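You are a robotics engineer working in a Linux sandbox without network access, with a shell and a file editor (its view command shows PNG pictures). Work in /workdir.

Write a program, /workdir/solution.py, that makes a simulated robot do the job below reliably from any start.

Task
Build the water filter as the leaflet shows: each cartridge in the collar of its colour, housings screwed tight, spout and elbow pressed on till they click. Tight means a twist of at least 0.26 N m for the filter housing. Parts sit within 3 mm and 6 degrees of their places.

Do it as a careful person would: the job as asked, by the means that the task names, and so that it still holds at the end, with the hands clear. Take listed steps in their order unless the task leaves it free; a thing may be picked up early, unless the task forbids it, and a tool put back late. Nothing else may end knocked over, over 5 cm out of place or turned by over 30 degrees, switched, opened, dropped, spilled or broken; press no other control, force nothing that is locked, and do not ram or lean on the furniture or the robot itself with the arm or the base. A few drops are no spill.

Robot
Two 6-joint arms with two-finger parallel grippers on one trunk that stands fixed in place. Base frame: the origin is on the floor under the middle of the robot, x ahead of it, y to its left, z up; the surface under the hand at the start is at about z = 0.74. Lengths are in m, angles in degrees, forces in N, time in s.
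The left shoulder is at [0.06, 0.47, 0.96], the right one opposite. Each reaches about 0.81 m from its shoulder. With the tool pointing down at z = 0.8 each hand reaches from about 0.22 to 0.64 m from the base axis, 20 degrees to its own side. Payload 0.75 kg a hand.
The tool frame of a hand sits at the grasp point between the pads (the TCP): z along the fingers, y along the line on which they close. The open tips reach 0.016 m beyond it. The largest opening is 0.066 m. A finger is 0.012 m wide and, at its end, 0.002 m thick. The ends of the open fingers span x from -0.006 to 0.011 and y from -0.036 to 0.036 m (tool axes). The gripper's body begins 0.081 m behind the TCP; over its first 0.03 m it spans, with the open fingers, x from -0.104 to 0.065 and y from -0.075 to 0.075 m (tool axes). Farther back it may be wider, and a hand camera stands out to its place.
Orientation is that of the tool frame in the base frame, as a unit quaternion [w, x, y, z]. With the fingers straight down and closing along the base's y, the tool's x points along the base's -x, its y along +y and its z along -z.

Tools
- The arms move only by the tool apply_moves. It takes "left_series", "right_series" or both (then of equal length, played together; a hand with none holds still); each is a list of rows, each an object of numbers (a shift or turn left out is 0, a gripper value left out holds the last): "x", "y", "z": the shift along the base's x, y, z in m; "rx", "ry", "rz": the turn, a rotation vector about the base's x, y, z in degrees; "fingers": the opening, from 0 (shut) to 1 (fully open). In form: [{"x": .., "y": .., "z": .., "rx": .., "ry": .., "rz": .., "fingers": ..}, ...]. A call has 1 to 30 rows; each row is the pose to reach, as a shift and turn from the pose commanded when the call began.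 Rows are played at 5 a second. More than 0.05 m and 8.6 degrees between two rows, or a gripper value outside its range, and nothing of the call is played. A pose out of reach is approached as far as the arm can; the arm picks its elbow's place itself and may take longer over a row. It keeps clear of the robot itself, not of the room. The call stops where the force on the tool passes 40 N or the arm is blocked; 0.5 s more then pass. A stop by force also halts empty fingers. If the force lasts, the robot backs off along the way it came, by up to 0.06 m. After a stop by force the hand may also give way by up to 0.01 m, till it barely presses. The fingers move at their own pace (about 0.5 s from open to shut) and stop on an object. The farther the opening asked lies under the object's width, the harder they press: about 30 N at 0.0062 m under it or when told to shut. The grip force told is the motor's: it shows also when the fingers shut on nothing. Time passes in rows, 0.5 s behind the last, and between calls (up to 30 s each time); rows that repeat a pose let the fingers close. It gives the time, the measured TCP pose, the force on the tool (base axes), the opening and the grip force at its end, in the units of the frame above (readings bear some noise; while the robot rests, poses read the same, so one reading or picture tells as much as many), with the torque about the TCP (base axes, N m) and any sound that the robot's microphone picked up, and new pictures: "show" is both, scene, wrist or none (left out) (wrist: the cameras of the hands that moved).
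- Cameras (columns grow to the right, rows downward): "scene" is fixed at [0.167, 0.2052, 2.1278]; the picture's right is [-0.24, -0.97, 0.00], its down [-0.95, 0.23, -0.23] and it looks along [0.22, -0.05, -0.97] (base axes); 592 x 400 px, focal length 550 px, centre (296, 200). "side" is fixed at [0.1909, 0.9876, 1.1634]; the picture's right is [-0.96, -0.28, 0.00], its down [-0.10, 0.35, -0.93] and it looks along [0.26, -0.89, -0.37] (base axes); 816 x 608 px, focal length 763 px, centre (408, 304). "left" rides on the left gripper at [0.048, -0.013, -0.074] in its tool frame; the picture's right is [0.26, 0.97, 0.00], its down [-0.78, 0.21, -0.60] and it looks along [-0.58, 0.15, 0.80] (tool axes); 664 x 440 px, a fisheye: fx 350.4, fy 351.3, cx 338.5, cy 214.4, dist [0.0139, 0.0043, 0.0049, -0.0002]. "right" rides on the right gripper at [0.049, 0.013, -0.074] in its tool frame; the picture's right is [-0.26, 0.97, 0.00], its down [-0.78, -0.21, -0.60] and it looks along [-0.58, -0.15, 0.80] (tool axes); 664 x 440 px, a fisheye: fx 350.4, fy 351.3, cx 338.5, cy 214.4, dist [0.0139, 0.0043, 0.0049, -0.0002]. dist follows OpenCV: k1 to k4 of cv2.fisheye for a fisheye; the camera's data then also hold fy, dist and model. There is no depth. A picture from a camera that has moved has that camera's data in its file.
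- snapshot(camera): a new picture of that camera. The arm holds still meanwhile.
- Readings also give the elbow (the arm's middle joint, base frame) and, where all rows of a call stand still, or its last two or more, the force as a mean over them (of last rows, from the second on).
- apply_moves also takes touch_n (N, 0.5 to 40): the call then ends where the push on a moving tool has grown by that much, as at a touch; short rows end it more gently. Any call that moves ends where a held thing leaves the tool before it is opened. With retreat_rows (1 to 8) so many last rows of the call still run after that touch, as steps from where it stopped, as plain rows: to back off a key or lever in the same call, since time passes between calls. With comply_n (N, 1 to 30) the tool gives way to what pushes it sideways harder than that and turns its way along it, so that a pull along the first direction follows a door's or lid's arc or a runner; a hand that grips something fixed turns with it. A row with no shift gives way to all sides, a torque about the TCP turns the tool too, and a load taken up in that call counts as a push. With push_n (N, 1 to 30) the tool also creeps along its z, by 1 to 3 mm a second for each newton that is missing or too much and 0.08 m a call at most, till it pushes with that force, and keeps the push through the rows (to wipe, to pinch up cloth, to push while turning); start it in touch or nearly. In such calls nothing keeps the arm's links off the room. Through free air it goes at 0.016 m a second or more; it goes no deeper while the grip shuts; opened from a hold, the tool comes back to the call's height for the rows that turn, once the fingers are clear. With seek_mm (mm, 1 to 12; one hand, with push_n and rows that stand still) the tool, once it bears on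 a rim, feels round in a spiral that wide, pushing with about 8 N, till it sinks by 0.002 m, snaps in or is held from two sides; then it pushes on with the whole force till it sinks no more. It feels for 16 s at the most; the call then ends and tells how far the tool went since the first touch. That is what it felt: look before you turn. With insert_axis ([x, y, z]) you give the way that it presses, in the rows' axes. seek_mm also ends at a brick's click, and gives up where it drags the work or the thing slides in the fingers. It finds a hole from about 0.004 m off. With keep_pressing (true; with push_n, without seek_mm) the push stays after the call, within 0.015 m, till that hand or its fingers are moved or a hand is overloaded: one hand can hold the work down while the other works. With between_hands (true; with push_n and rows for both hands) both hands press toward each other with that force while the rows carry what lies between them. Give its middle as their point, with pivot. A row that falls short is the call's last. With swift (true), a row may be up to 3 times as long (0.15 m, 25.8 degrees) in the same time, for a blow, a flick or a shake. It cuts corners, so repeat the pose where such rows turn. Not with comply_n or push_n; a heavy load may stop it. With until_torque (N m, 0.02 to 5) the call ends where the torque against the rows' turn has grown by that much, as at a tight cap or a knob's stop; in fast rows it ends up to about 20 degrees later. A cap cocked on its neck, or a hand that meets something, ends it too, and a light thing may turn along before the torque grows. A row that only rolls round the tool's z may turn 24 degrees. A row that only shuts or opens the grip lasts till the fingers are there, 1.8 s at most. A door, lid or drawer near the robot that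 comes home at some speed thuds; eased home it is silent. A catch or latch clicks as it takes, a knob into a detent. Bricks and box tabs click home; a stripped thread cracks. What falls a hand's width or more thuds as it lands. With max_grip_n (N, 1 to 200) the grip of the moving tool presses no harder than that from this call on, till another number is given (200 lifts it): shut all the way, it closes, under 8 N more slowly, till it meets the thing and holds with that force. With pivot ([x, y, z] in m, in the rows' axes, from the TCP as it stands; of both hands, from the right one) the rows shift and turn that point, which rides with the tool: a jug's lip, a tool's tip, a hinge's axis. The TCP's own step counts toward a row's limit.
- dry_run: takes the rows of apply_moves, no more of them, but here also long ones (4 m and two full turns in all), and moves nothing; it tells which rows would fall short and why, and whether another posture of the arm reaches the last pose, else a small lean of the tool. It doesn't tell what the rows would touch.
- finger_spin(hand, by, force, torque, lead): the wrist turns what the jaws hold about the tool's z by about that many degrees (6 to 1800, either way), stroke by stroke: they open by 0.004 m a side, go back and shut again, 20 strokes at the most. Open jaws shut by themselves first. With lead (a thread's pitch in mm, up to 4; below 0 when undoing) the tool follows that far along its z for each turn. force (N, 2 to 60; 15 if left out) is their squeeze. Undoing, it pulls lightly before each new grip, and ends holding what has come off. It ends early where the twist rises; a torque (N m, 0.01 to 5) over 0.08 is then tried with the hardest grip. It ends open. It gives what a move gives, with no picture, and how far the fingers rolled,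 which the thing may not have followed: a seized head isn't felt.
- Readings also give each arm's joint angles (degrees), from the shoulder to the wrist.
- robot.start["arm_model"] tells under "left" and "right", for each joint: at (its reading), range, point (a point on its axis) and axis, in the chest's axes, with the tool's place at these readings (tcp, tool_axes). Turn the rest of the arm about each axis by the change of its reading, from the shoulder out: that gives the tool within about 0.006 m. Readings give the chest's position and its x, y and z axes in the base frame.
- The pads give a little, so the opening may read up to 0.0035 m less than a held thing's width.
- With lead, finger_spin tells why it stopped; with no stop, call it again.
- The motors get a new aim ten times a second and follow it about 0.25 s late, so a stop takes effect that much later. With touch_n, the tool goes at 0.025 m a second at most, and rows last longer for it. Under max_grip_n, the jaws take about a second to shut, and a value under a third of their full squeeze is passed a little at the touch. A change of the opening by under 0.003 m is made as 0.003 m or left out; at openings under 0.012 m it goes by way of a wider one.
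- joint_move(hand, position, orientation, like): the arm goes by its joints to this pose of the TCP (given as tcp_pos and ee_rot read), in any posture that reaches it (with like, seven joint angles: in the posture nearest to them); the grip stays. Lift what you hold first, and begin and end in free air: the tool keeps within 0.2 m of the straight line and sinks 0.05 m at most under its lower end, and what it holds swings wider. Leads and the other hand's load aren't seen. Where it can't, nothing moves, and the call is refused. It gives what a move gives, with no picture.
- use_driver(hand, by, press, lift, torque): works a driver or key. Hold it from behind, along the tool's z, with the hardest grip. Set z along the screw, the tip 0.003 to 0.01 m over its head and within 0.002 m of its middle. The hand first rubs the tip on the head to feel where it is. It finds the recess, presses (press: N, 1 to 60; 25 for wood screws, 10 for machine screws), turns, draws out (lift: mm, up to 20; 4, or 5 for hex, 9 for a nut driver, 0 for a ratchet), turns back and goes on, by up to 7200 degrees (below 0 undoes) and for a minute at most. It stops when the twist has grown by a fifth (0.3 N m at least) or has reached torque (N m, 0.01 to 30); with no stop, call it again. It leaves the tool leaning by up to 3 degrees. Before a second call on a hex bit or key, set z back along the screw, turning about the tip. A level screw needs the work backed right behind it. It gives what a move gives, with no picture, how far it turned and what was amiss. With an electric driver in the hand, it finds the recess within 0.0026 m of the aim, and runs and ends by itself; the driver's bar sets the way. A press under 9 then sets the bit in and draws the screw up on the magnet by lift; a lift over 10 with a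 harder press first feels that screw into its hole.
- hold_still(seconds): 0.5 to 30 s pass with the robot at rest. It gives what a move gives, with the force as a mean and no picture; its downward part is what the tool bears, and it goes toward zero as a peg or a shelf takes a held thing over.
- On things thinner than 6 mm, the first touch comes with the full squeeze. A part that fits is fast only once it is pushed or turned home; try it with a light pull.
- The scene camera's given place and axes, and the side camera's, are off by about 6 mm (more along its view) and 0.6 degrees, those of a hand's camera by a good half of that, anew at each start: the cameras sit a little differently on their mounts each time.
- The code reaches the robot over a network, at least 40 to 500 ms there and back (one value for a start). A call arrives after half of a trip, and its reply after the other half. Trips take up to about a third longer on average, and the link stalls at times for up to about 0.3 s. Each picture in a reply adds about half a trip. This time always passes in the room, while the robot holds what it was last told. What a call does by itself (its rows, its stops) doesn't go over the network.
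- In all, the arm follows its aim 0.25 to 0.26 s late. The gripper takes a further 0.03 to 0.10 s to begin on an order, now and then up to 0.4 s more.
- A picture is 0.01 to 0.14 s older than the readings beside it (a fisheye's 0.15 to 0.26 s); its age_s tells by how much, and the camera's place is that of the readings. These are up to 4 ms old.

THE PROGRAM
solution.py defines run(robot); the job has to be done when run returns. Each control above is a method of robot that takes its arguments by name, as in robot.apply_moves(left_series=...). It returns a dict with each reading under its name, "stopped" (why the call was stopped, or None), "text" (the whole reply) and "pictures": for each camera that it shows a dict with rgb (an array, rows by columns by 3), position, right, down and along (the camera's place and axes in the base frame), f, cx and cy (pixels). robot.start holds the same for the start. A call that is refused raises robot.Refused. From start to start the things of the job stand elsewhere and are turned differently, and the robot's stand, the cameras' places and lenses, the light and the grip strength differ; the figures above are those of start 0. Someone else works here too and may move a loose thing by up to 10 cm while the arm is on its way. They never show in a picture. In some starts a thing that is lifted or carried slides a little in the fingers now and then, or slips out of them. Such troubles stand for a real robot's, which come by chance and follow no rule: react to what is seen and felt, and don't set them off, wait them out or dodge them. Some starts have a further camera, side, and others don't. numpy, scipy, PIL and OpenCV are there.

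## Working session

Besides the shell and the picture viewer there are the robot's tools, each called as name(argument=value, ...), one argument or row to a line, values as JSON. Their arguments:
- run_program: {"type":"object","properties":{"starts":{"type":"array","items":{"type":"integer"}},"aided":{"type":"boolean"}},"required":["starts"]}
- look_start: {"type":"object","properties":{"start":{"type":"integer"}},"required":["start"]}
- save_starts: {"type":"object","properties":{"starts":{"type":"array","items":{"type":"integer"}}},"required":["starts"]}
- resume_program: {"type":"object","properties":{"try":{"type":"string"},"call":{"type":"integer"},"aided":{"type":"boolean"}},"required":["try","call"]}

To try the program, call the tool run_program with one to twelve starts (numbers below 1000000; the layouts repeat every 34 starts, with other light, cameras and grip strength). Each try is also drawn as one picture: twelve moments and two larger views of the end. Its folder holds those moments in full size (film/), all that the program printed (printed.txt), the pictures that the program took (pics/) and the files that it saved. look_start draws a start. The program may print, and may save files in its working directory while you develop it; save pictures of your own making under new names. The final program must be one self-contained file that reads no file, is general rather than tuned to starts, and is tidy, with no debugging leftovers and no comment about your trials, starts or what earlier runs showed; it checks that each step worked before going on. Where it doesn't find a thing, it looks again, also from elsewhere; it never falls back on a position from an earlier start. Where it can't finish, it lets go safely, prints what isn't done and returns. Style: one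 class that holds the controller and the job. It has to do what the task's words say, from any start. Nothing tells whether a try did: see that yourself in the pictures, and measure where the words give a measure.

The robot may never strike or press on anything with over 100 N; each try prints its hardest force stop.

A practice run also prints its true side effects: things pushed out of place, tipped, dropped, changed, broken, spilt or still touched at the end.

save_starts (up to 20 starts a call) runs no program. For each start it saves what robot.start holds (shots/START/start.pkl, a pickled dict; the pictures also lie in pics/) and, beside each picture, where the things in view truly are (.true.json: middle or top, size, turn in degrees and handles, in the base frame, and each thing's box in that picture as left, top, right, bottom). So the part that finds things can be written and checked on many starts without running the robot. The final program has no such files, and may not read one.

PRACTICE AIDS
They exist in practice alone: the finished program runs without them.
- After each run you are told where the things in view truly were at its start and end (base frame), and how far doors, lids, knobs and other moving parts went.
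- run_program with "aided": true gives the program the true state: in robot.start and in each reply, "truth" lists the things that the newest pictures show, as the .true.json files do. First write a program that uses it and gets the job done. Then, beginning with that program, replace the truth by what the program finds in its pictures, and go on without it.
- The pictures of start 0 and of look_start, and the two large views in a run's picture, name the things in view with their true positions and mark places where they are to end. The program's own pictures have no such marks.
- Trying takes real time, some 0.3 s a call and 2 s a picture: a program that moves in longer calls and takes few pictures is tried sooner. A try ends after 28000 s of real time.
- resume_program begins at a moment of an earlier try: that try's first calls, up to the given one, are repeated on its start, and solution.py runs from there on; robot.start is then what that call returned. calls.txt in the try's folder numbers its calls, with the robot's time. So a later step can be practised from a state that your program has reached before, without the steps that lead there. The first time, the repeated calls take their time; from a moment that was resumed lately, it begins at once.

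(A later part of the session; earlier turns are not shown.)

```bash
cd /workdir && cat src/c_vision.py
```

```text
# ---------------------------------------------------------------- seeing

HUES = {"red": (32, 0.76), "orange": (56, 0.9), "yellow": (80, 0.75), "green": (164, 0.45)}   # hue, strength
PALE = ("white", "grey", "glass", "chrome", "plain", "nothing")


def camera_pose(picture):
    axes = np.column_stack([picture["right"], picture["down"], picture["along"]])
    return frame(picture["position"], Rotation.from_matrix(axes).as_matrix())


def make_view(picture, pose, table_colour=None):
    """A picture with its camera's pose; colours are reckoned against that of the table."""
    raw = picture["rgb"].astype(np.float32)
    smooth = cv2.GaussianBlur(raw, (0, 0), 0.7)
    view = SimpleNamespace(picture=picture, pose=pose, maps={}, table_colour=table_colour,
                           light=cv2.GaussianBlur((raw / 255) ** 2.2 * 255, (0, 0), 0.7),
                           open=np.pad(np.ones(np.subtract(raw.shape[:2], 6), np.float32), 3))
    if table_colour is None:
        pixels = sample(smooth, project(view, grid(BENCH, BENCH_REACH * 0.8, 0.01))).reshape(-1, 3)
        bright = pixels.mean(1)
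        view.table_colour = np.median(pixels[bright >= 0.6 * np.percentile(bright, 90)], 0)
    view.log = np.log((smooth + 10) / (view.table_colour + 10))
    red, green, blue = np.moveaxis(view.log + np.float32([0.07, 0, -0.09]), 2, 0)
    view.chroma = np.dstack([red - green, (red + green) / 2 - blue])
    return view


def likeness(view, colour):
    """Map from 0 to 1 of how much each pixel looks like a material."""
    if colour not in view.maps:
        strength, bright = norm(view.chroma), np.exp(view.log.max(2))
        hue = np.arctan2(view.chroma[..., 1], view.chroma[..., 0])
        if colour in HUES:
            wanted, full = HUES[colour]
            width = (20 if colour == "green" else 9) * DEG
            found = ramp(abs(wrap(hue - wanted * DEG)), 2 * width, width) * ramp(strength / full, 0.27, 0.78)
        elif colour == "blue":
            found = ramp(abs(wrap(hue - 236 * DEG)), 40 * DEG, 20 * DEG) * ramp(strength, 0.22, 0.62)
            found = (found + likeness(view, "glass")) / 2
        elif colour == "glass":
            found = ramp(view.chroma @ level(236 * DEG)[:2], -0.1, 0.12)
        elif colour == "black":
            found = ramp(bright, 0.75, 0.4) * ramp(strength, 0.45, 0.3)
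        elif colour == "white":
            found = ramp(bright, 0.6, 1.0) * ramp(strength, 0.4, 0.2) * (
                ramp(strength, 0.14, 0.05) + ramp(view.log.mean(2), 0, 0.3)) / 2
        elif colour == "table":
            plain = (norm(cv2.blur(view.chroma, (3, 3)) - [0.07, 0.125]) < 0.085) & (roughness(view) < 0.07)
            found = cv2.erode(np.uint8(plain & (bright > 0.45)), np.ones((3, 3)))
        else:
            warmth = (400 * view.chroma @ level(60 * DEG)[:2] + 100).clip(0, 255)
            around = cv2.medianBlur(np.uint8(warmth), 61 if view.picture.get("model") == "fisheye" else 21)
            found = 0.35 * ramp(around - warmth, 4, 32) + 0.65 * ramp(roughness(view), 0.01, 0.09)
            found *= ramp(strength, 0.4, 0.25)
        view.maps[colour] = found.astype(np.float32)
    return view.maps[colour]


def roughness(view):
    """Relative change of brightness from pixel to pixel."""
    return cv2.GaussianBlur(np.hypot(*np.gradient(view.log.mean(2))), (0, 0), 0.8)


def project(view, points):
    lens = view.picture
    x, y, z = np.moveaxis((points - view.pose[:3, 3]) @ view.pose[:3, :3], -1, 0)
    if lens.get("model") == "fisheye":
        aside = np.hypot(x, y) + 1e-12
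        angle = np.arctan2(aside, z)
        scale = angle * np.polyval([*lens["dist"][::-1], 1], angle ** 2) / aside
    else:
        scale = 1 / np.maximum(z, 1e-3)
    return np.stack([lens["cx"] + lens["f"] * scale * x, lens["cy"] + lens.get("fy", lens["f"]) * scale * y], -1)


def sample(image, pixels):
    places = pixels.reshape(-1, pixels.shape[-2], 2).astype(np.float32)
    return cv2.remap(image, places, None, cv2.INTER_LINEAR).reshape(pixels.shape[:-1] + image.shape[2:])


def cover(view, corners):
    """Leave out of account whatever lies behind a convex thing."""
    share = np.linspace(0, 1, 5)[:, None, None, None]
    pixels = project(view, (share * corners + (1 - share) * corners[:, None]).reshape(-1, 3))
    hull = cv2.convexHull(pixels.round().astype(np.int32))
    cv2.fillConvexPoly(view.open, hull, 0)
    cv2.polylines(view.open, [hull], True, 0, 7)


def without(view, things):
    """A copy of a view in which these things are left out of account."""
    view = SimpleNamespace(**{**vars(view), "open": view.open.copy()})
    for shape, pose in things:
        for piece in shape:
            cover(view, apply(pose, skin([piece], spacing=1)))
    return view


def outline(shape, pose, eye, others=(), spacing=0.012):
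    """Visible colour borders of a shape: points and outward normals in its own frame, and colours."""
    eye = apply(inv(pose), eye)
    lines = [rims(piece, eye, spacing) for piece in shape]
    points, tangents = np.vstack([line[0] for line in lines]), np.vstack([line[1] for line in lines])
    colours = np.repeat([piece.colour for piece in shape], [len(line[0]) for line in lines])
    rays, reach = unit(points - eye), norm(points - eye)
    normals = unit(np.cross(rays, tangents))
    beside = (rays + np.array([1e-4, -1e-4, 0.0004, -0.0004])[:, None, None] * normals / reach[:, None]).reshape(-1, 3)
    hits = np.array([ray_hits(piece, eye, beside) for piece in shape] + [np.full(len(beside), 9.0)])
    seen = np.array([piece.colour for piece in shape] + ["nothing"])[hits.argmin(0)].reshape(4, -1)
    own = seen[:2] == colours
    other = np.where(own[0], seen[1], seen[0])
    colours = np.where(np.isin(colours, PALE) & ~np.isin(other, PALE), other, colours)
    keep = (own[0] != own[1]) & (seen[:2] == seen[2:]).all(0) & (colours != "plain")
    keep &= hits.min(0).reshape(4, -1)[:2].min(0) > reach - 0.004
    for other, other_pose in others:
        into = inv(other_pose) @ pose
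        for piece in other:
            near = ray_hits(piece, apply(into, eye), beside[2 * len(rays):] @ into[:3, :3].T)
            keep &= near.reshape(2, -1).min(0) > np.where(colours == piece.colour, 9, reach)
    normals[seen[0] == colours] *= -1
    return points[keep], normals[keep], colours[keep]


def search(view, shape, rests, centre, reach, count=1, margin=0.0025, step=0.002):
    """Slide a shape over the table in each of its resting poses; gives the best few (score, pose)."""
    ends = np.array([apply(rest, piece.ends) for rest in rests for piece in shape]).reshape(-1, 3)
    border = int((norm(ends[:, :2]).max() + max(piece.radius for piece in shape) + margin) / step) + 2
    patch = (0.1 if ends[:, 2].max() > 0.06 else 0.5) * (view.pose[2, 3] - centre[2])
    patches = np.ceil(np.broadcast_to(reach, 2) / patch).astype(int)
    found = []
    for index in np.ndindex(*patches):
        middle = centre + np.append(((2 * np.array(index) + 1) / patches - 1) * reach, 0)
        spots = grid(middle, reach / patches + border * step, step)
        scores, which = contrast(view, shape, rests, spots, border, margin)
        for _ in range(count):
            i, j = np.unravel_index(scores.argmax(), scores.shape)
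            found.append((float(scores[i, j]), moved(rests[which[i, j]], spots[i + border, j + border])))
            cv2.circle(scores, (int(j), int(i)), int(0.03 / step), -1, -1)
    best = []
    for score, pose in sorted(found, key=lambda entry: -entry[0]):
        if all(norm(pose[:3, 3] - other[:3, 3]) > 0.028 for _, other in best):
            best.append((score, pose))
    return best[:count]


def contrast(view, shape, rests, spots, border, margin):
    """How well a shape's colours stand out inside its borders at each spot of a grid, and in which rest."""
    middle, step, eye = spots.mean((0, 1)), spots[1, 0, 0] - spots[0, 0, 0], view.pose[:3, 3]
    rows, columns = np.subtract(spots.shape[:2], 2 * border)
    layers = {}

    def probe(colour, point):
        key = colour, round(point[2] / 0.003)
        if key not in layers:
            pixels = project(view, spots + key[1] * 0.003 * Z)
            layers[key] = np.array([sample(image, pixels) for image in (likeness(view, colour), view.open)])
        i, j = border + np.round(point[:2] / step).astype(int)
        return layers[key][:, i:i + rows, j:j + columns]

    best, which = np.full((rows, columns), -1, np.float32), np.zeros((rows, columns), int)
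    for number, rest in enumerate(rests):
        points, normals, colours = outline(shape, moved(rest, middle), eye, spacing=0.004 / norm(eye - middle))
        total, seen = np.zeros((2, 3, rows, columns), np.float32)
        telling = np.flatnonzero(colours != "grey")
        for count, k in enumerate(telling[np.linspace(0, len(telling) - 1, 72).astype(int)] if len(telling) else ()):
            inner, outer = (probe(colours[k], apply(rest, points[k] + off * normals[k])) for off in (-0.003, margin))
            clear = inner[1] * outer[1]
            total[count // 24] += clear * (inner[0] - 0.7 * outer[0])
            seen[count // 24] += clear
        score = total.sum(0) / np.maximum(seen.sum(0), 45)
        if shape is SPOUT:      # any straight line resembles its riser, so each third has to match
            score = (score + ((total + 2 * score) / (seen + 2)).min(0)) / 2
        which[score > best] = number
        best = np.maximum(best, score)
    return best, which


def in_picture(view, points, normals):
    """Pixels of some border points, and the directions along the border and outward across it."""
    pixels = project(view, points)
    along = unit(project(view, points + 1e-4 * np.cross(normals, unit(points - view.pose[:3, 3]))) - pixels)
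    across = along[:, ::-1] * [-1, 1]
    return pixels, along, across * np.sign(((project(view, points + 1e-4 * normals) - pixels) * across).sum(1))[:, None]


def find_edges(view, points, normals, colours, span):
    """Look across each border for its edge: its pixel, its normal, whether in sight and whether found."""
    pixels, along, across = in_picture(view, points, normals)
    steps = np.arange(-span - 3, span + 3.1, 0.5)
    lines = pixels[:, None] + steps[:, None] * across[:, None]
    light = sum(sample(view.light, lines + k * along[:, None]) for k in (-1.2, 0, 1.2)) / 3
    slope = norm(light[:, 2:] - light[:, :-2])
    like = np.zeros(lines.shape[:2])
    for colour in set(colours) - set(PALE):
        like[colours == colour] = sample(likeness(view, colour), lines[colours == colour])
    drop = (like[:, :-12] + like[:, 2:-10] - like[:, 10:-2] - like[:, 12:]) / 2
    pale, in_sight = np.isin(colours, PALE), sample(view.open, pixels) > 0.99
    drop[pale] = 0.3 * (span <= 5 or (in_sight & ~pale).sum() < 0.25 * in_sight.sum())
    drop *= sample(view.open, lines[:, 6:-6]) > 0.99
    best = (drop.clip(0, 0.6) * np.sqrt(slope[:, 5:-5]) * (1 - 0.3 * (steps[6:-6] / span) ** 2)).argmax(1)
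    each = np.arange(len(best))
    peak = best + 3 + np.array([slope[each, best + k] for k in range(3, 8)]).argmax(0)
    before, top, after = (slope[each, peak + k] for k in (-2, 0, 2))
    offset = steps[peak + 1] + np.clip((before - after) / (before - 2 * top + after - 1e-6) / 2, -1, 1)
    return pixels + offset[:, None] * across, across, in_sight, in_sight & (drop[each, best] > 0.2) & (top > 1.5)


def settle(misfit, start, spread, scale):
    """Robust least squares for misfits in pixels, with a prior of this spread about zero."""
    state = np.array(start, float)
    for _ in range(4):
        now = misfit(state)
        slopes = np.array([(misfit(state + step) - now) * 1e5 for step in np.eye(len(state)) * 1e-5]).T
        weights = 1 / (1 + (now / scale) ** 2) * 40 / max(len(now), 60)
        state -= np.linalg.solve(slopes.T * weights @ slopes + np.diag(1 / spread ** 2),
                                 slopes.T * weights @ now + state / spread ** 2)
    return state


def fit(views, shape, pose, spread, others=(), about=None, spans=(10, 5, 2.5)):
    """Fit a shape's borders to the edges in some views; gives the pose and the share of border that agrees.

    The spread tells how far the pose may be off, in the frame "about": three lengths in millimetres and
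    three angles in degrees.
    """
    about = frame(pose[:3, 3]) if about is None else about
    spread, state = np.multiply(spread, UNITS) + 1e-7, np.zeros(6)

    def changed(change):
        return about @ frame(change[:3], rot(change[3:])) @ inv(about) @ pose

    def misfit(change):
        return np.concatenate([((project(view, apply(changed(change), points)) - pixels) * across).sum(1)
                               for view, points, pixels, across in marks])

    if shape is SPOUT:
        for share, blurs in ((1, (6, 6, 4, 4, 3, 2, 2, 1, 1, 0)), (0.3, (3, 2, 2, 1, 1, 0.5, 0, 0))):
            state, support = breed(*chrome_edges(views, changed, state, others), state, spread, share, blurs)
        return changed(state), support
    for span in spans:
        marks, in_sight, now = [], 0, changed(state)
        for view in views:
            points, normals, colours = outline(shape, now, view.pose[:3, 3], others)
            if len(points):
                normals = normals @ now[:3, :3].T
                pixels, across, seen, good = find_edges(view, apply(now, points), normals, colours, span)
                marks.append((view, points[good], pixels[good], across[good]))
                in_sight += seen.sum()
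        if sum(len(mark[1]) for mark in marks) < 8:
            return pose, 0.0
        state = settle(misfit, state, spread, span / 4)
    away = np.concatenate([norm(apply(pose, points) - view.pose[:3, 3]) for view, points, _, _ in marks])
    return changed(state), (abs(misfit(state)) < np.hypot(1.2, 0.2 / away)).sum() / max(in_sight, 25)


def chrome_edges(views, changed, state, others):
    """For each point of the spout's outline: how much the picture looks like an outer edge at each half pixel
    across it, how far the point moves as the pose changes, and how much it counts."""
    steps, pose = np.arange(-50, 50.1, 0.5), changed(state)
    rows = [(np.zeros((1, len(steps))), np.zeros((1, 6)), [0.01])]
    for view in views:
        points, normals, _ = outline(SPOUT, pose, view.pose[:3, 3], others, 0.02)
        if len(points):
            pixels, along, across = in_picture(view, apply(pose, points), normals @ pose[:3, :3].T)
            lines = pixels[:, None] + steps[:, None] * across[:, None]
            slope = norm(np.gradient(sum(sample(view.log, lines + k * along[:, None]) for k in (-2, 0, 2)), axis=1))
            edge, seen = slope / (slope + 0.1), sample(view.open, lines) > 0.99
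            outer = 2 * edge - 1.2 * np.max([np.roll(edge, -k, 1) for k in (6, 8, 10)], 0)
            moves = [((project(view, apply(changed(state + step), points)) - pixels) * across).sum(1) * 1e5
                     for step in np.eye(6) * 1e-5]
            counts = seen[:, 80:120].any(1)
            riser = (abs(points[:, 2] - 0.08) < 0.048) & (points[:, 1] > -0.02)
            rows.append((np.where(seen, outer, 0.3), np.transpose(moves),
                         counts / (1 + riser) / np.sqrt(max(counts.sum(), 30))))
    return map(np.concatenate, zip(*rows))


def breed(edges, moves, weights, state, spread, share, blurs):
    """Try many changes of pose and cross the best ones, since streaks on chrome would mislead a local fit."""
    random, count = np.random.default_rng(0), 3000
    trials = state + share * spread * random.normal(size=(count, 6))
    for blur in blurs:
        table = np.mean([maximum_filter(edges, (1, int(k * blur) * 2 + 1)) for k in (0.5, 1, 2)], 0)
        scores = table[np.arange(len(table)), (100.5 + 2 * (trials - state) @ moves.T).clip(0, 200).astype(int)]
        order = np.argsort(((trials / spread) ** 2).sum(1) - 30 * scores @ weights)
        best = trials[order[:count // 10]]
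        first, second, third = best[random.integers(len(best), size=(3, count))]
        trials = np.vstack([best, first + (second - third) * random.uniform(0, 0.7, (count, 1))
                            + 0.02 * spread * random.normal(size=(count, 6))])
    return best[0], np.average(scores[order[0]], weights=weights)


def find_fingers(picture, mount, opening, table_colour):
    """Where the tool's origin lies in the frame of its own camera, told from the edges of the fingers."""
    view = make_view(picture, mount, table_colour)
    edges = np.vstack([(FINGER_EDGES + Y * opening / 2) * [1, side, 1] for side in (1, -1)])
    points = np.vstack([np.linspace(start, end, 20) for start, end in edges])
    tangents = np.repeat((edges[:, 1] - edges[:, 0]) * np.sign(edges[:, :1, 1]), 20, 0)
    normals = unit(np.cross(tangents, points - mount[:3, 3]))
    shifts = MM * np.array(list(itertools.product(range(-12, 13), repeat=3)))[:, None]
    dark = cv2.GaussianBlur(likeness(view, "black"), (0, 0), 3)
    inner, outer = (sample(dark, project(view, points + off * normals + shifts)).sum(1) for off in (-MM, MM))
    shift = shifts[(inner - outer).argmax(), 0]
    for span in (8, 4, 2.5):
        pixels, across, _, good = find_edges(view, points + shift, normals, np.repeat("black", len(points)), span)
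        if good.sum() > 30:
            shift = settle(lambda change: ((project(view, points + change) - pixels) * across).sum(1)[good],
                           shift, np.full(3, 10 * MM), span / 4)
    return apply(inv(mount), shift)
```

```bash
cd /workdir && cat src/d_arm.py src/dd_parts.py
```

```text
# ---------------------------------------------------------------- the arms

SIDES = {"left": 1, "right": -1}
UPPER_ARM, FOREARM, HAND = 0.3059, 0.3, 0.1997
STRETCH = 0.597                                         # the farthest that a wrist is taken from its shoulder
ROW_KEYS = ("x", "y", "z", "rx", "ry", "rz")
WIDEST = 0.066
TRUNK_FRONT, TRUNK_TOP = 0.197, 0.92                    # the arms refuse to bring a hand behind and below these
FLANGE = rot(90 * DEG * Y)
BACKED = frame(-0.05 * Z)                               # where a hand waits and looks before it takes hold
# Joints: azimuth, lean of the upper arm, elbow, twist of the forearm, wrist pitch, roll.
JOINT_RANGE = DEG * np.array([[-100, -60, -84, -150, 14, -165], [100, 78, 65, 150, 118, 165]])
RUN_UP = np.array([0.25, 0.45, 0.6, 0.35, 0.35, 0.6])   # degrees by which joints start short of a goal
CREEP = 0.0013                                          # how far a stretched arm strays outward as it feels its way down
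STIFFNESS = np.array([225, 225, 225, 80, 80, 80])       # N m for each radian
# What an arm may be off by: six joint zeros, the place of its shoulder, and the pose of its camera.
ERROR_SPREAD = np.r_[DEG * np.array([1.2, 0.1, 0.1, 2.8, 1.5, 2]), MM * np.array([4.5, 4.5, 1]),
                     UNITS * [3.8, 2, 3.8, 0.35, 0.35, 0.35]]


def shoulder(arm):
    return np.array([0.06, 0.47 * SIDES[arm.hand], 0.96]) + arm.errors[6:9]


def forward(arm, joints):
    """Pose of the tool for these joint angles."""
    azimuth, lean, bend, twist, pitch, roll = joints
    upper = rot(azimuth * Z) @ rot(lean * Y)
    fore = upper @ rot(bend * Y)
    axes = fore @ rot(twist * X) @ rot(pitch * Y) @ rot(roll * X) @ FLANGE
    return frame(shoulder(arm) + UPPER_ARM * upper[:, 2] + FOREARM * fore[:, 0] + HAND * axes[:, 2], axes)


def wrist_of(arm, poses):
    return poses[..., :3, 3] - HAND * poses[..., :3, 2] - shoulder(arm)


def backward(arm, poses):
    """Joint angles, elbow up, for one pose of the tool or for many."""
    wrist = wrist_of(arm, poses)
    span = norm(wrist)
    at_elbow = np.arccos(np.clip((UPPER_ARM ** 2 + FOREARM ** 2 - span ** 2) / (2 * UPPER_ARM * FOREARM), -1, 1))
    at_shoulder = np.arctan2(FOREARM * np.sin(at_elbow), UPPER_ARM - FOREARM * np.cos(at_elbow))
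    azimuth, lean, bend = heading(wrist.T), np.arccos(wrist[..., 2] / span) - at_shoulder, np.pi / 2 - at_elbow
    fore = Rotation.from_euler("ZY", np.stack([azimuth, lean + bend], -1))
    hand = (fore.inv() * Rotation.from_matrix(poses[..., :3, :3] @ FLANGE.T)).as_matrix()
    return np.stack([azimuth, lean, bend, np.arctan2(hand[..., 1, 0], -hand[..., 2, 0]),
                     np.arccos(hand[..., 0, 0].clip(-1, 1)), np.arctan2(hand[..., 0, 1], hand[..., 0, 2])], -1)


def reaches(arm, poses):
    joints = backward(arm, poses)
    return (norm(wrist_of(arm, poses)) <= STRETCH) & ((joints > JOINT_RANGE[0]) & (joints < JOINT_RANGE[1])).all(-1)


def follow(arm, joints, poses):
    """Joint angles that carry on from these through some poses; at the end of a joint's range the tool leans."""
    path, limits = [], JOINT_RANGE + [[-DEG], [DEG]]
    for pose in poses:
        joints = np.clip(joints + wrap(backward(arm, pose) - joints), *limits)
        if norm(gap(pose, forward(arm, joints))[:3]) > MM / 2:
            joints = least_squares(lambda angles: gap(pose, forward(arm, angles)) / UNITS, joints, bounds=limits,
                                   ftol=1e-3).x
        path.append(joints)
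    return path


def levers(joints):
    """How far the upper arm, the forearm and the hand stick out level, each as a share of its length."""
    _, lean, bend, twist, pitch, _ = joints
    fore = lean + bend
    return np.sin(lean), np.cos(fore), np.cos(fore) * np.cos(pitch) - np.sin(fore) * np.sin(pitch) * np.cos(twist)


def droop(joints):
    """How far the joints give way under the arm's weight."""
    upper, fore, hand = levers(joints)
    return DEG * np.array([0, upper + 0.36 * fore + 0.14 * hand, 0.74 * fore, 0, 0.23 * hand, 0])


def friction(joints):
    """How far turning joints trail their command."""
    return DEG * np.array([0.21, 0.4 + 0.5 * levers(joints)[0], 0.48, 0.15, 0.12, 0.33])


def give(arm, joints):
    """How far the joints give way for each newton that bears upward on the tool."""
    lever = [(forward(arm, joints + step) - forward(arm, joints))[2, 3] * 1e5 for step in np.eye(6) * 1e-5]
    return lever / STIFFNESS


def camera_mount(arm):
    return moved(arm.mount, arm.errors[9:12], arm.errors[12:])


def pointing(yaw, tilt):
    """Axes of a tool that closes level and leans by the tilt from straight down toward the yaw."""
    return rot(yaw * Z) @ rot((np.pi - tilt) * Y)


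def raised(arm, pose, height):
    """The pose lifted to a height, and drawn in toward the shoulder where the arm would be too short."""
    pose = moved(pose, max(height - pose[2, 3], 0) * Z)
    wrist = wrist_of(arm, pose)
    excess = norm(wrist[:2]) - np.sqrt(STRETCH ** 2 - wrist[2] ** 2)
    return moved(pose, -max(excess, 0) * level(heading(wrist)))


def line(start, end, step=0.03, turn=6 * DEG):
    """Poses along the straight way to the end."""
    way = gap(start, end)
    count = int(max(norm(way[:3]) / step, norm(way[3:]) / turn)) + 1
    return [moved(start, way[:3] * k / count, way[3:] * k / count) for k in range(1, count + 1)]


def finger_points(opening, along=7, across=3):
    """Points on the inner and outer faces of both fingers, in the tool frame."""
    share = np.linspace(0, 1, along)[:, None, None] ** 1.5
    wedge = FINGER_PIECES[0, :4] * (1 - share) + FINGER_PIECES[0, 4:] * share
    finger = np.linspace(wedge[:, :2], wedge[:, 2:], across).reshape(-1, 3)
    finger = np.vstack([finger, FINGER_PIECES[1]]) + Y * opening / 2
    return np.vstack([finger, finger * [1, -1, 1]])


def forearm_points(arm, poses):
    """Points along the underside of the forearm for many poses of the tool."""
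    azimuth, lean = backward(arm, poses).T[:2]
    elbow = UPPER_ARM * (np.sin(lean)[:, None] * level(azimuth) + np.cos(lean)[:, None] * Z)
    wrist, aside = wrist_of(arm, poses), level(azimuth + np.pi / 2)
    return shoulder(arm) - 0.05 * Z + np.stack([wrist + share * (elbow - wrist) + off * aside
                                                for share in (0, 0.12, 0.24, 0.36) for off in (-0.025, 0.025)], 1)


# ---------------------------------------------------------------- the leaflet

TURNS = turns(24)
STUB_YAWS = np.arange(-30, 211, 15) * DEG       # in which a fitting on its stub points clear of the housings
SPOUT_SAG = 3.3 * DEG                           # how far the spout leans toward its outlet until it is pressed home
LAST_SWIVEL = 15 * DEG                          # a fitting is pressed on once it needs no more swivelling than this
PITCH, STROKE = 0.0025, 260 * DEG
RELAY = 2.0                                     # the cost of laying a part down on its way
ROOM = np.array([grid(BENCH + 0.07 * X + z * Z, (0.34, 0.7), 0.01) for z in np.arange(0.015, 0.26, 0.01)])


def holds(points, tilts, yaws=(0,)):
    """Poses of the tool in a part's frame, with the pads at these points and the tips above the part's foot."""
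    poses = []
    for point, tilt, yaw in itertools.product(points, sorted({*tilts, *np.negative(tilts)}), yaws):
        axes = pointing(yaw * DEG, tilt * DEG)
        pose = frame(np.multiply(point, MM) - axes @ PAD, axes)
        poses.append(moved(pose, max(0.4 * MM - apply(pose, FINGER_PIECES[0])[:, 2].min(), 0) * Z))
    return poses


def holds_across(piece, tilts, yaws):
    """Holds on the middle of a thin tube."""
    middle = piece.pose @ frame((piece.length / 2 - 0.1) * Z)
    return [middle @ hold @ frame(-2.5 * MM * Z) for hold in holds([100 * Z], tilts, yaws)]


def clear_holds(shape, grips, openings):
    """Those holds in which neither the hand nor its fingers, at these openings in millimetres, meet the shape."""
    fingers = np.vstack([finger_points(opening * MM, 25, 9) for opening in openings])
    return np.array([grip for grip in grips if distance(shape, inv(grip), fingers).min() > 0
                     and distance(shape, inv(grip), HAND_BODY).min() > 0.008])


def make_part(name, shape, slot, heights, grips, widths, opening, slack, squeeze=200):
    """All that is known of a part beforehand; lengths are given in millimetres.

    The heights are those of its foot where it first meets the filter, where it is let go and where it ends.
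    The widths bound what the fingers read when they hold it. The slack is the angle, in degrees, by which it
    may turn as it is gripped.
    """
    entry, release, seat = np.multiply(heights, MM)
    middle = (skin(shape).min(0) + skin(shape).max(0)) / 2
    fitting, lying = abs(slot) == STUB, []
    for face in (1, -1)[:(middle[2] > 0.01) * (1 + fitting)]:
        side = frame(axes=rot(face * (93 if shape is SPOUT else 90) * DEG * Y)) @ frame(-middle)
        lying += list(turns(72 if shape is SPOUT else 36) @ moved(side, -apply(side, skin(shape))[:, 2].min() * Z))
    rests = lying if shape is SPOUT else list(turns(24 if fitting else 1))
    fallen = [] if shape is SPOUT else lying or [frame(z * Z) for z in (0.014, DECK, 0.037)]
    grips = clear_holds(shape, grips, (widths[1] + 1, opening))
    return SimpleNamespace(
        name=name, shape=shape, slot=slot, entry=entry, release=release, seat=seat, middle=middle, fitting=fitting,
        holds=grips, widths=np.multiply(widths, MM), opening=opening * MM, slack=slack, squeeze=squeeze,
        rests=rests, lying=lying, any_rests=rests + fallen, turns=turns(1) if fitting else TURNS,
        margin=0.008 if shape is SPOUT else 0.003, allowance=np.zeros(3), early_moves=0,
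        pose=None, lost=True, mounted=False, done=False)


def turning_holds(part):
    """The holds on a standing part that a hand can come down to without meeting the part."""
    grips = (part.turns[:, None] @ part.holds).reshape(-1, 4, 4)
    grips = grips[norm(apply_each(grips, PAD[None])[:, 0, :2]) < MM]
    if part.shape is SPOUT:
        tops = holds([122 * Z], (0, 12, 24, 35), range(0, 360, 15)) + holds_across(
            SPOUT[5], (55, 70, 80, 90, 100, 110, 125), [sign * yaw for sign in (1, -1) for yaw in range(50, 131, 10)])
        grips = np.vstack([grips, clear_holds(SPOUT, tops, (14, 34))])
    grips, hand = grips[grips[:, 2, 2] < -0.5], np.vstack([HAND_BODY, finger_points(WIDEST)])
    way = np.hstack([apply_each(grips @ BACKED, hand) + z * Z for z in np.arange(0, 0.16, 0.01)]
                    + [apply_each(grips, HAND_BODY - 0.02 * Z)])
    return grips[distance(part.shape, np.eye(4), way).min(1) > 0.018]


def below(part, pose):
    """The place on the table under a part's middle."""
    return np.append(apply(pose, part.middle)[:2], TABLE)


def leaflet():
    """The parts of each step, in the leaflet's order."""
    slots, flat, steep = COLLARS.values(), (0, 12, 24, 32, 39), (0, 12, 24, 35, 45, 55, 65, 75)
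    across = (45, 60, 75, 90, 105, 120, 135)
    seal = holds([(0, 24.9, 0), (0, -24.9, 0)], flat)
    cartridge = holds([90 * Z], steep) + holds([55 * Z], across)
    housing = holds([104 * Z], steep) + holds([65 * Z], across)
    spout = holds([z * Z for z in (21, 46, 75, 105)], (43, 48, 58, 68, 78, 90), range(0, 360, 20)) + [
        hold for piece in SPOUT[2:] for hold in holds_across(piece, across, (0, 180))]
    elbow = holds([20 * Z], (0, 20, 35, 43, 50), range(6, 360, 12))
    return [
        [make_part("seal", SEAL, slot, (39.5, 39.5, 26), seal, (2, 9), 24, 6) for slot in slots],
        [make_part(colour + " cartridge", CARTRIDGES[colour], slot, (44, 26, 26), cartridge, (36, 44), 62, 2)
         for colour, slot in COLLARS.items()],
        [make_part("centring ring", RING, slot, (137, 126, 126), holds([6 * Z], flat), (41, 49), 60, 5, squeeze=15)
         for slot in slots],
        [make_part("housing", HOUSING, slot, (138, 37, 32), housing, (51, 59), 66, 0.5) for slot in slots],
        [make_part("spout", SPOUT, STUB, (46, 31, 30), spout, (4, 26), 34, 4),
         make_part("elbow", ELBOW, -STUB, (46, 31, 30), elbow, (18, 26), 38, 4)]]
```

```bash
cd /workdir && head -c 27000 src/e_ctrl.py
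```

```text
# ---------------------------------------------------------------- controller and job

class FilterBuilder:
    """Drives the two arms and builds the water filter with them."""

    def __init__(self, robot):
        self.robot = robot
        self.arms = [SimpleNamespace(hand=hand, errors=np.zeros(15), table_colour=None,
                                     sights=[], tips=[], load=None, hold=None) for hand in SIDES]
        self.clicked = False
        self.note(robot.start)
        for arm in self.arms:
            arm.mount = inv(arm.pose) @ camera_pose(robot.start["pictures"][arm.hand])
            arm.aim = arm.read - droop(arm.read)
        self.active = self.arms[0]
        self.steps = leaflet()
        self.parts = sum(self.steps, [])
        self.base = self.scene = self.scene_pose = self.danger = self.bounds = None
        self.views, self.failed = [], []

    # ------------------------------------------------------------ moving

    def note(self, reply):
        for arm in self.arms:
            axes = Rotation.from_quat(np.roll(reply[arm.hand + "_ee_rot"], -1)).as_matrix()
            self.note_pose(arm, frame(reply[arm.hand + "_tcp_pos"], axes))
            arm.opening, arm.squeeze = reply[arm.hand + "_grip_width"], reply[arm.hand + "_grip_force"]
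            arm.push, arm.twist = reply[arm.hand + "_contact_force"][2], reply[arm.hand + "_moment"][2]
        for sound in re.findall("snap|click|pop", str(reply.get("heard"))):
            self.clicked = sound != "pop"
        return reply

    def note_pose(self, arm, pose):
        arm.read = backward(arm, moved(pose, arm.errors[6:9]))
        arm.pose = forward(arm, arm.read + arm.errors[:6])

    def send(self, arm, rows, **options):
        """Play some rows; tells whether the last of them is what the arm now aims at."""
        reply = self.note(self.robot.apply_moves(**{arm.hand + "_series": rows}, **options))
        if reply["stopped"] or "push_n" in options or "out of reach" in reply["text"] and "x" in rows[0]:
            arm.aim = arm.read - droop(arm.read) / 2
            return False
        return True

    def drive(self, arm, aims, opening=None, **options):
        """Command these joint angles in turn; tells whether all was played."""
        commands = [forward(arm, arm.aim)]
        for last, aim in zip([arm.aim] + aims, aims):
            for step in np.linspace(last, aim, int(abs(aim - last).max() / (10 * DEG)) + 2)[1:]:
                commands += line(commands[-1], forward(arm, step), 0.049, 8.5 * DEG)
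        fingers = {} if opening is None else {"fingers": min(opening / WIDEST, 1.0)}
        for first in range(0, len(commands) - 1, 30):
            origin, *batch = commands[first:first + 31]
            ways = [gap(origin, pose) / [1, 1, 1, DEG, DEG, DEG] for pose in batch]
            if not self.send(arm, [dict(zip(ROW_KEYS, way.tolist()), **fingers) for way in ways], **options):
                return False
        arm.aim = aims[-1]
        return True

    def play(self, arm, poses, opening=None, push=None, **options):
        """Take the true tool through these poses, allowing for the errors, droop and friction of the joints.

        A push is given, in newtons downward, wherever the tool may be held back.
        """
        joints, aims = arm.read, []
        lead = np.clip(arm.aim + droop(joints) - joints, -friction(joints), friction(joints))
        for wanted in np.array(follow(arm, joints, poses)) - arm.errors[:6]:
            turning = abs(wanted - joints) > 0.08 * DEG
            lead = np.where(turning, friction(wanted) * np.sign(wanted - joints), lead)
            joints = np.where(turning, wanted, joints)
            aims.append(wanted + lead - droop(wanted) - (push or 0) * give(arm, wanted))
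        played = self.drive(arm, aims + aims[-1:], opening, **options)
        if played and push is None:
            arm.aim = arm.aim + 0.5 * (arm.read - wanted)
        return played

    def go(self, arm, goal, onward, within):
        """Creep up to a pose with every joint turning the way that leads on in this direction.

        What counts is the foot of the held part, if there is one: it has to come within so many millimetres.
        If the hand touches down early, it ends just above that height.
        """
        joints, foot = backward(arm, goal), inv(arm.hold) if arm.load else frame(PAD)
        senses = np.where(backward(arm, moved(goal, 0.01 * onward)) - joints < -1e-3, -DEG, DEG)
        limits = UNITS * [within, within, 1.2, 0.8, 0.8, 1.5]
        effects = np.array([gap(goal @ foot, forward(arm, joints + step) @ foot) / limits for step in np.diag(senses)])
        lowest, landed = goal[2, 3], False
        for count in range(14):
            if count % 4 and not landed:
                steps = nnls(np.vstack([effects.T, np.eye(6)]), np.append(miss, np.zeros(6)))[0]
                self.drive(arm, [arm.aim + senses * steps.clip(max=0.5)])
            else:
                path = backward(arm, np.array(line(arm.pose, goal, 0.02) + [goal]))
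                path -= np.linspace(1, 0.3, len(path))[:, None] * RUN_UP * senses
                if not self.play(arm, [forward(arm, step) for step in path]):
                    raise RuntimeError(f"the {arm.hand} hand was held up")
            miss = gap(arm.pose @ foot, goal @ foot) / limits
            landed = arm.push > 7.5 and miss[2] < -0.5
            if landed:
                goal = moved(goal, (0.8 * MM - miss[2] * limits[2]) * Z)
            elif norm(miss) < 1 + 0.05 * count or count > 10:
                break
        if goal[2, 3] > lowest + 0.008 and not arm.load:
            raise RuntimeError(f"the {arm.hand} hand has come down on something")

    def fly(self, arm, goal, opening=None):
        """Go up, across above everything on the table, and down to the goal."""
        points = np.vstack([finger_points(WIDEST), HAND_BODY])
        if arm.load:
            points = np.vstack([points, apply(inv(arm.hold), skin(arm.load.shape))])
        tops = [apply(pose, skin(shape))[:, 2].max() for shape, pose in self.things(arm.load)]
        floor = max(tops + [TABLE + 0.12]) + 0.025

        def clear(pose):
            return raised(arm, pose, floor - (points @ pose[2, :3]).min())

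        def climb(pose):
            steps = [raised(arm, pose, z) for z in np.arange(pose[2, 3], clear(pose)[2, 3], 0.035)]
            return follow(arm, backward(arm, pose), steps + [clear(pose)])

        rise, fall = climb(arm.pose), climb(goal)
        count = int(max(abs(fall[-1] - rise[-1]) / DEG / [3.5, 4, 6, 7, 7, 7])) + 2
        across = [clear(forward(arm, joints)) for joints in np.linspace(rise[-1], fall[-1], count)[1:-1]]
        rise, fall = ([forward(arm, joints) for joints in path] for path in (rise[1:], fall[::-1]))
        return self.play(arm, rise + across + fall, opening)

    def park(self, arm):
        yaw = SIDES[arm.hand] * 50 * DEG
        spot = frame(shoulder(arm) + 0.3 * level(yaw) + 0.12 * Z, pointing(yaw, 0))
        if not any(norm(gap(arm.pose, spot)[:3]) < 0.04 or self.fly(arm, spot) for _ in range(3)):
            raise RuntimeError(f"the {arm.hand} arm can't be parked")

    def travel(self, arm, goal, opening=None):
        """Bring a hand to a pose, with the other one out of its way."""
        self.active = arm
        self.park(self.arms[arm is self.arms[0]])
        for _ in range(2):
            arrived = self.fly(arm, goal, opening)
            self.check_load(arm)
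            if arrived:
                return
        raise RuntimeError(f"the {arm.hand} arm was stopped on its way")

    def set_fingers(self, arm, opening, squeeze=200):
        self.send(arm, [{"fingers": min(opening / WIDEST, 1.0)}], max_grip_n=squeeze)

    def check_load(self, arm):
        """Notice a part that has slipped out; it and all that it may have hit have to be looked at again."""
        part = arm.load
        if part and arm.opening < max(part.widths[0] - 0.004, 0.002):
            part.pose, part.lost, part.mounted, arm.load = arm.pose @ inv(arm.hold), True, False, None
            housed = [other.slot for other in self.parts if other.shape is HOUSING and other.done]
            for other in self.parts:
                exposed = not other.mounted or other.slot not in housed and not other.fitting
                high = min(part.middle[2] / 0.03, (apply(other.pose, other.middle)[2] - TABLE) / 0.04) > 1
                if exposed and high and norm(gap(part.pose, other.pose)[:2]) < 0.16:
                    other.lost, other.done = True, False
            raise RuntimeError(f"the {part.name} isn't in the fingers")

    # ------------------------------------------------------------ looking

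    def things(self, but=None):
        """Shape and pose of everything whose place is known."""
        known = [(part.shape, part.pose) for part in self.parts if not part.lost and part is not but]
        return known if self.base is None else known + [(BASE + SLAB, self.base)]

    def screens(self, views, point, but):
        """The things that may hide from these views what is near a point."""
        rays = np.vstack([np.linspace(view.pose[:3, 3], point, 20) for view in views])
        reach = 0.09 if but.shape is SPOUT else 0.06
        return [(shape, pose) for shape, pose in self.things(but) if distance(shape, pose, rays).min() < reach]

    def look(self, arm):
        """A view from a hand's camera, with the fingers left out."""
        picture = self.robot.snapshot(camera=arm.hand)["pictures"][arm.hand]
        self.note_pose(arm, camera_pose(picture) @ inv(arm.mount))
        view = make_view(picture, arm.pose @ camera_mount(arm), arm.table_colour)
        arm.table_colour = view.table_colour
        for side, piece in itertools.product((1, -1), FINGER_PIECES):
            cover(view, apply(arm.pose, (piece + Y * arm.opening / 2) * [1, side, 1]))
        return view

    def viewpoint(self, arm, target, away, roll=0, aside=0, least_tilt=10):
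        """A pose from which the hand's camera sees the target clear of the fingers."""
        yaw = heading(target - shoulder(arm)) + aside * DEG
        for extra, tilt in itertools.product((0, 0.05, 0.1, 0.2, 0.3), range(least_tilt, 70, 5)):
            axes = pointing(yaw, tilt * DEG) @ rot(roll * DEG * Z)
            eye = target - (away + extra) * axes @ unit(arm.mount[:3, 2] + 0.7 * Z)
            pose = frame(eye - axes @ arm.mount[:3, 3], axes)
            if reaches(arm, pose) and apply(pose, [PAD, *HAND_BODY])[:, 2].min() > TABLE + 0.17:
                return pose
        raise RuntimeError(f"the {arm.hand} camera can't be brought to bear")

    def inspect(self, target, away=0.27, *posture):
        """A close view of a place, from the nearer hand."""
        arm = min(self.arms, key=lambda arm: norm(target - shoulder(arm)) - 0.12 * (arm is self.active))
        self.travel(arm, self.viewpoint(arm, target, away, *posture), WIDEST)
        self.views.append(self.look(arm))
        return self.views[-1]

    def look_down(self, part):
        """A view from above, from which the way that a fitting points can be told."""
        return self.inspect(apply(part.pose, part.middle).clip(max=TABLE + 0.1), 0.2 + part.middle[2] / 2, 150, 0, 15)

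    def overview(self):
        """The overhead view with both arms parked, and with all known things left out."""
        if self.scene is None:
            for arm in self.arms:
                self.park(arm)
            self.scene = self.robot.snapshot(camera="scene")["pictures"]["scene"]
        pose = camera_pose(self.scene) if self.scene_pose is None else self.scene_pose
        return without(make_view(self.scene, pose), self.things())

    def find_base(self):
        """Find the base, and learn from it the errors of the arms and of the overhead camera."""
        overview = self.overview()
        for target in (None, BENCH + 0.15 * Y, BENCH - 0.25 * Y):
            view = overview if target is None else self.inspect(target, 0.4)
            (_, self.base), = search(view, BASE + SLAB, turns(120), BENCH, BENCH_REACH, margin=0.004, step=0.0025)
            if self.calibrate():
                rests = frame(axes=self.base[:3, :3]) @ spins(np.arange(-2, 2.1, 0.5) * DEG)
                (_, seen), = search(overview, BASE + SLAB, rests, self.base[:3, 3], 0.04, margin=0.004)
                self.scene_pose = moved(overview.pose, gap(seen, self.base)[:3])
                return
        raise RuntimeError("the base can't be found")

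    def calibrate(self):
        """Look at the base with each arm in several postures; tells whether both saw enough of it."""
        for arm in self.arms:
            arm.sights = []
        for arm in self.arms[::-1]:
            for roll, aside, tilt in ((-75, 25, 25), (-70, -30, 35), (0, 0, 5), (70, 30, 30), (75, -20, 15)):
                self.travel(arm, self.viewpoint(arm, self.base[:3, 3], 0.27, roll, aside, tilt))
                view = self.look(arm)
                rests = frame(axes=self.base[:3, :3]) @ spins(np.arange(-9, 10, 3) * DEG)
                (_, pose), = search(view, BASE, rests, self.base[:3, 3], 0.06)
                pose, support = fit([view], BASE, pose, [30, 30, 30, 10, 10, 10], spans=(12, 8, 4, 2.5))
                if support > 0.6:
                    arm.sights.append((arm.read, inv(pose) @ view.pose, view))
                    if len(arm.tips) < 3:
                        arm.tips.append(find_fingers(view.picture, arm.mount, arm.opening, arm.table_colour))
                    self.solve_errors()
        self.views = [view for arm in self.arms for _, _, view in arm.sights]
        return all(len(arm.sights) >= 3 for arm in self.arms)

    def solve_errors(self):
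        """Fit the errors of both arms and the place of the base to all sightings."""
        first = self.base

        def misfit(state):
            self.base, terms = moved(first, [*state[30:32] * 0.01, 0], state[32] * DEG * Z), [state]
            for arm, errors in zip(self.arms, state[:30].reshape(2, 15) * ERROR_SPREAD):
                arm.errors = errors
                arm.pose, mount = forward(arm, arm.read + errors[:6]), camera_mount(arm)
                for read, eye, view in arm.sights:
                    view.pose = forward(arm, read + errors[:6]) @ mount
                    terms.append(gap(view.pose, self.base @ eye) / UNITS / np.repeat([0.6, 0.15], 3))
                if arm.tips:
                    terms += [apply(mount, np.median(arm.tips, 0)) / (0.4 * MM)] * 4
            return np.concatenate(terms)

        start = np.concatenate([arm.errors / ERROR_SPREAD for arm in self.arms] + [np.zeros(3)])
        misfit(least_squares(misfit, start, loss="soft_l1", ftol=1e-5).x)

    def match(self, views, part, pose, spread):
        """Fit a part to some views; the spread is that of its place, its height, its tilt and its yaw."""
        middle = apply(pose, part.middle)
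        return fit(views, part.shape, pose, np.repeat(spread, [2, 1, 2, 1]), self.screens(views, middle, part),
                   frame(middle))

    def recognise(self, view, part, rests, centre, reach, strictness=1.0):
        """Search a view for a part near a place on the table, and note its pose if it is there."""
        least_score, least_support = strictness * np.array((0.4, 0.5) if part.shape is SPOUT else (0.15, 0.7))
        hiding = self.screens([view], centre, part) if part.shape is SPOUT else []
        for score, start in search(without(view, hiding), part.shape, rests, centre, reach, 2, part.margin):
            pose, support = self.match([view], part, start, (3, 1.5, 0.5, 5))
            if support < least_support and part.middle[2] < 0.01:
                pose, support = max((pose, support), self.match([view], part, start, (4, 6, 12, 0)),
                                    key=lambda entry: entry[1] + 0.15 * (entry[0] is pose))
            points = apply(pose, skin(part.shape))
            overlap = max((distance(*thing, points) < 0.002).mean() for thing in self.things(part))
            if score > least_score and support > least_support and overlap < 0.6:
                part.pose, part.lost = pose, False
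                return True
        return False

    def confirm(self, view, part):
        """Correct the pose of a loose part from a close view."""
        part.lost, spot = True, below(part, part.pose)
        if part.shape is SPOUT:
            part.pose, support = self.match([view], part, part.pose, (3, 1.2, 1.2, 2))
            part.lost = support < 0.55
        else:
            self.recognise(view, part, [moved(part.pose, -spot)], spot, 0.012, 0.65)
        if part.lost:
            raise RuntimeError(f"the {part.name} isn't where it was")

    def leads(self, part):
        """Views in which to look for a part, each with a place and how far round it to look."""
        if part.pose is not None:
            yield self.views[-1], below(part, part.pose), 0.11
        found = search(self.overview(), part.shape, part.rests, BENCH, BENCH_REACH, 3, part.margin + MM, 0.0025)
        for _, pose in found:
            points, spot = apply(pose, skin(part.shape)), below(part, pose)
            near = sorted(self.views, key=lambda view: norm(view.pose[:3, 3] - spot))
            near = [view for view in near if norm(view.pose[:3, 3] - spot) < 0.38
                    and sample(view.open, project(view, points)).mean() > 0.95]
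            for view in near[:2] or [self.inspect(spot)]:
                yield view, spot, 0.02
        for _, pose in found:
            yield self.inspect(below(part, pose), 0.3, 60), below(part, pose), 0.04
        for spot in grid(BENCH, (0.1, 0.4), 0.19).reshape(-1, 3):
            yield self.inspect(spot, 0.32), spot, 0.11

    def find(self, part):
        """Look for a part where it was last, where the overhead view suggests, and then all over the bench."""
        if part.pose is not None:
            part.rests, self.scene, self.views = part.any_rests, None, []
            middle = apply(part.pose, part.middle).clip(max=TABLE + 0.1)
            if self.in_place(self.look_down(part) if part.fitting else self.inspect(middle), part):
                return
        leads = ((*lead, strictness) for strictness in (1, 0.8) for lead in self.leads(part))
        for view, centre, reach, strictness in leads:
            if self.recognise(view, part, part.rests, centre, reach, strictness):
                centre = below(part, part.pose)
                if part.shape is SPOUT:
                    views = [view] + [self.inspect(centre, 0.25, side * 85, side * 10, 15) for side in (1, -1)]
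                    part.pose, support = self.match(views, part, part.pose, (5, 4, 7, 3))
                    part.lost = support < 0.5
                if part.shape is ELBOW:
                    part.lost = not self.recognise(self.look_down(part), part, part.rests, centre, 0.02)
                if not part.lost:
                    return
        raise RuntimeError(f"a {part.name} can't be found")

    def survey(self):
        """Find all parts, and map the room taken by other things: what no camera sees bare table through."""
        for step in (0, 2, 3, 1, 4):
            for part in self.steps[step][::-1]:
                self.find(part)
        places = [part.pose[:2, 3] for part in self.parts if part.shape is not SPOUT]
        self.bounds = np.min(places, 0) - 0.025, np.max(places, 0) + 0.025
        view = self.overview()
        taken = sample(view.open * (1 - likeness(view, "table")), project(view, ROOM)) > 0.5
        for view in self.views:
            taken &= sample(view.open * likeness(view, "table"), project(view, ROOM)) < 0.99
        chance = taken * (ROOM[..., 0] > self.bounds[0][0] + 0.01) * np.exp((TABLE - ROOM[..., 2]) / 0.07)
        self.danger = np.pad(0.6 * maximum_filter(chance, 3) + 0.4 * maximum_filter(chance, 5), 1)

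    def check_base(self, view):
        """Bring the base's pose, and that of all on it, into line with a view."""
        housed = [other.slot for other in self.parts if other.shape is HOUSING and other.mounted]
        built = BASE + [piece for other in self.parts
                        if other.done and not other.fitting and (other.shape is HOUSING or other.slot not in housed)
                        for piece in placed(other.shape, frame([other.slot, 0, other.seat]))]
        screens = [(other.shape, other.pose) for other in self.parts
                   if not other.done and distance(SLAB, self.base, other.pose[:3, 3]) < 0.15]
        spot, rest = np.append(self.base[:2, 3], TABLE), spins([heading(self.base[:3, 0])])[0]
        pose, support = fit([view], built, moved(rest, spot), [1.5, 1.5, 1, 0.2, 0.2, 0.4], screens)
        for shape, rests, reach in (built, rest @ spins(np.arange(-6, 7, 2) * DEG), 0.02), (BASE, turns(90), 0.11):
            if support < (0.7 if shape is built else 0.6):
                (score, start), = search(without(view, screens), shape, rests, spot, reach)
                found, share = fit([view], built, start, [4, 4, 1, 0.2, 0.2, 3], screens)
                if score > 0.25 and share > max(support + 0.1, 0.6):
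                    pose, support = found, share
        if support >= 0.5:
            self.note_base(pose)

    def note_base(self, pose):
        for part in self.parts:
            if part.mounted:
                part.pose = pose @ inv(self.base) @ part.pose
        self.base = pose

    def check_housing(self, view, part):
        """The base may slide as a housing is turned on it; see from the housing how far it has got."""
        spot = below(part, part.pose)
        (_, pose), = search(view, HOUSING, [moved(part.pose, -spot)], spot, 0.012)
        pose, support = self.match([view], part, pose, (2, 1, 0.2, 0))
        if support > 0.6:
            self.note_base(moved(self.base, gap(self.base @ frame(part.slot * X), pose)[:3] * [1, 1, 0]))
            part.pose = pose

    def check_hold(self, arm):
        """See how a part lies in the fingers, in which it may have slid down, and where the base is."""
        view, part = self.look(arm), arm.load
        spread = [1.2, 0.4, 1, 0.7, 5, 0.7] if part.shape is SPOUT else [2, 1, 2] + [part.slack] * 3
        best = 0.4
        for slid in (0, 0.005, 0.01)[:1 if part.fitting else 3]:
            pose, support = fit([view], part.shape, moved(arm.pose @ inv(arm.hold), -slid * Z), spread,
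                                about=arm.pose @ frame(PAD), spans=(16, 8, 4, 2.5))
            if support > best:
                part.pose, best = pose, support + 0.15
            if best > 0.85:
                break
        if best > 0.4:
            arm.hold = inv(part.pose) @ arm.pose
        part.pose = arm.pose @ inv(arm.hold)
        self.check_base(view)

    def on_seat(self, part):
        """A part's pose in the frame of its seat."""
        return inv(self.base @ frame([part.slot, 0, part.seat])) @ part.pose

    def in_place(self, view, part):
        """Tell from a view whether a part stands in its place, though it may not be down yet."""
        self.check_base(view)
        seat = self.base @ frame([part.slot, 0, part.seat])
        start = seat @ spins([heading(self.on_seat(part)[:3, 0])])[0]
        starts = [start, moved(start, 0.005 * Z)][:1 + (part.release > part.seat + 0.002)]
        spread = np.repeat((0.8, 1, 2, 10) if part.fitting else (2, 2, part.slack, 0), [2, 1, 2, 1])
        sag = frame(axes=rot(SPOUT_SAG * (part.shape is SPOUT and not self.clicked) * X))
        if part.shape is SPOUT:
            starts = start @ spins(DEG * np.array([0, 30, -30, 60, -60, 90, -90, 120, 150])) @ sag
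        elif part.shape is ELBOW:
            starts = [search(view, ELBOW, turns(120), seat[:3, 3], MM / 2, step=MM)[0][1]]
        elif part.middle[2] > 0.03:
            starts += [moved(starts[-1], 0.003 * way, 6 * DEG * np.cross(Z, way)) for way in TURNS[::3, :3, 0]]
        about = frame(apply(seat, part.middle * (not part.fitting)))
        screens = self.screens([view], apply(seat, part.middle), part)
        best, part.lost = 0.45 if part.shape is SEAL or part.shape is ELBOW else 0.62, True
        for number, start in enumerate(starts if norm(self.on_seat(part)[:2, 3]) < 0.03 else ()):
            pose, support = fit([view], part.shape, start, spread, screens, about)
            if support > best + 0.2 * (start[2, 2] < 0.998):
                part.pose, part.lost, best = pose, False, support
            if best > 0.8 and number:
                break
        *aside, up = self.on_seat(part)[:3, 3] - min(part.release - part.seat, 0.005) * Z
        play = 0.009 if part.shape is SEAL else 0.006 if part.shape is SPOUT else 0.004
        part.mounted = not part.lost and norm(aside) < play and up < play
        if part.mounted and part.fitting:       # the way it points is told best with all else held fast
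            start = seat @ spins([self.bearing(part)])[0] @ sag
            pose, _ = fit([view], part.shape, start, [0.3, 0.3, 0.3, 0.12, 0.12, 5], screens, about)
            part.pose = moved(part.pose, turn=gap(start, pose)[5].clip(-4 * DEG, 4 * DEG) * Z)
        return part.mounted

    def check_mounted(self, arm, part):
        """See that a part is in its place; in doubt, from a distance at which the whole base is in view."""
        if not part.fitting and self.in_place(self.look(arm), part):
            return
        if not part.fitting:
            self.check_base(self.inspect(self.base[:3, 3]))
        if not self.in_place(self.look_down(part), part):
            raise RuntimeError(f"the {part.name} isn't in its place")

    # ------------------------------------------------------------ planning

    def crowding(self, points, things, least, plenty):
        """For each set of points, how badly it comes near anything; infinite if nearer than the least room."""
        cells = np.round((points - ROOM[0, 0, 0]) / 0.01).astype(int)[..., [2, 0, 1]] + 1
        cells = np.clip(cells, 0, np.subtract(self.danger.shape, 1))
        cost = 8 * self.danger[tuple(np.moveaxis(cells, -1, 0))].max(-1)
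        for shape, pose in things:
            corners = apply(pose, skin(shape))
            near = ((points > corners.min(0) - plenty) & (points < corners.max(0) + plenty)).all(-1)
            room = np.full(near.shape, plenty)
            room[near] = distance(shape, pose, points[near])
            cost += np.where(room.min(-1) < least, np.inf, 3 * ramp(room.min(-1), plenty, least) ** 2)
        return cost

    def costs(self, part, poses, grips, rise=0.02, later=False):
        """How awkward it is to hold a part in these poses, by arm, hold and pose; infinite where it can't be.

        "later" asks how it will be once the housings stand on the base.
        """
        things = self.things(part) + [(HOUSING, self.base @ frame([x, 0, 0.032])) for x in COLLARS.values() if later]
        tools = (poses @ grips[:, None]).reshape(-1, 4, 4)
        fingers = finger_points(part
```

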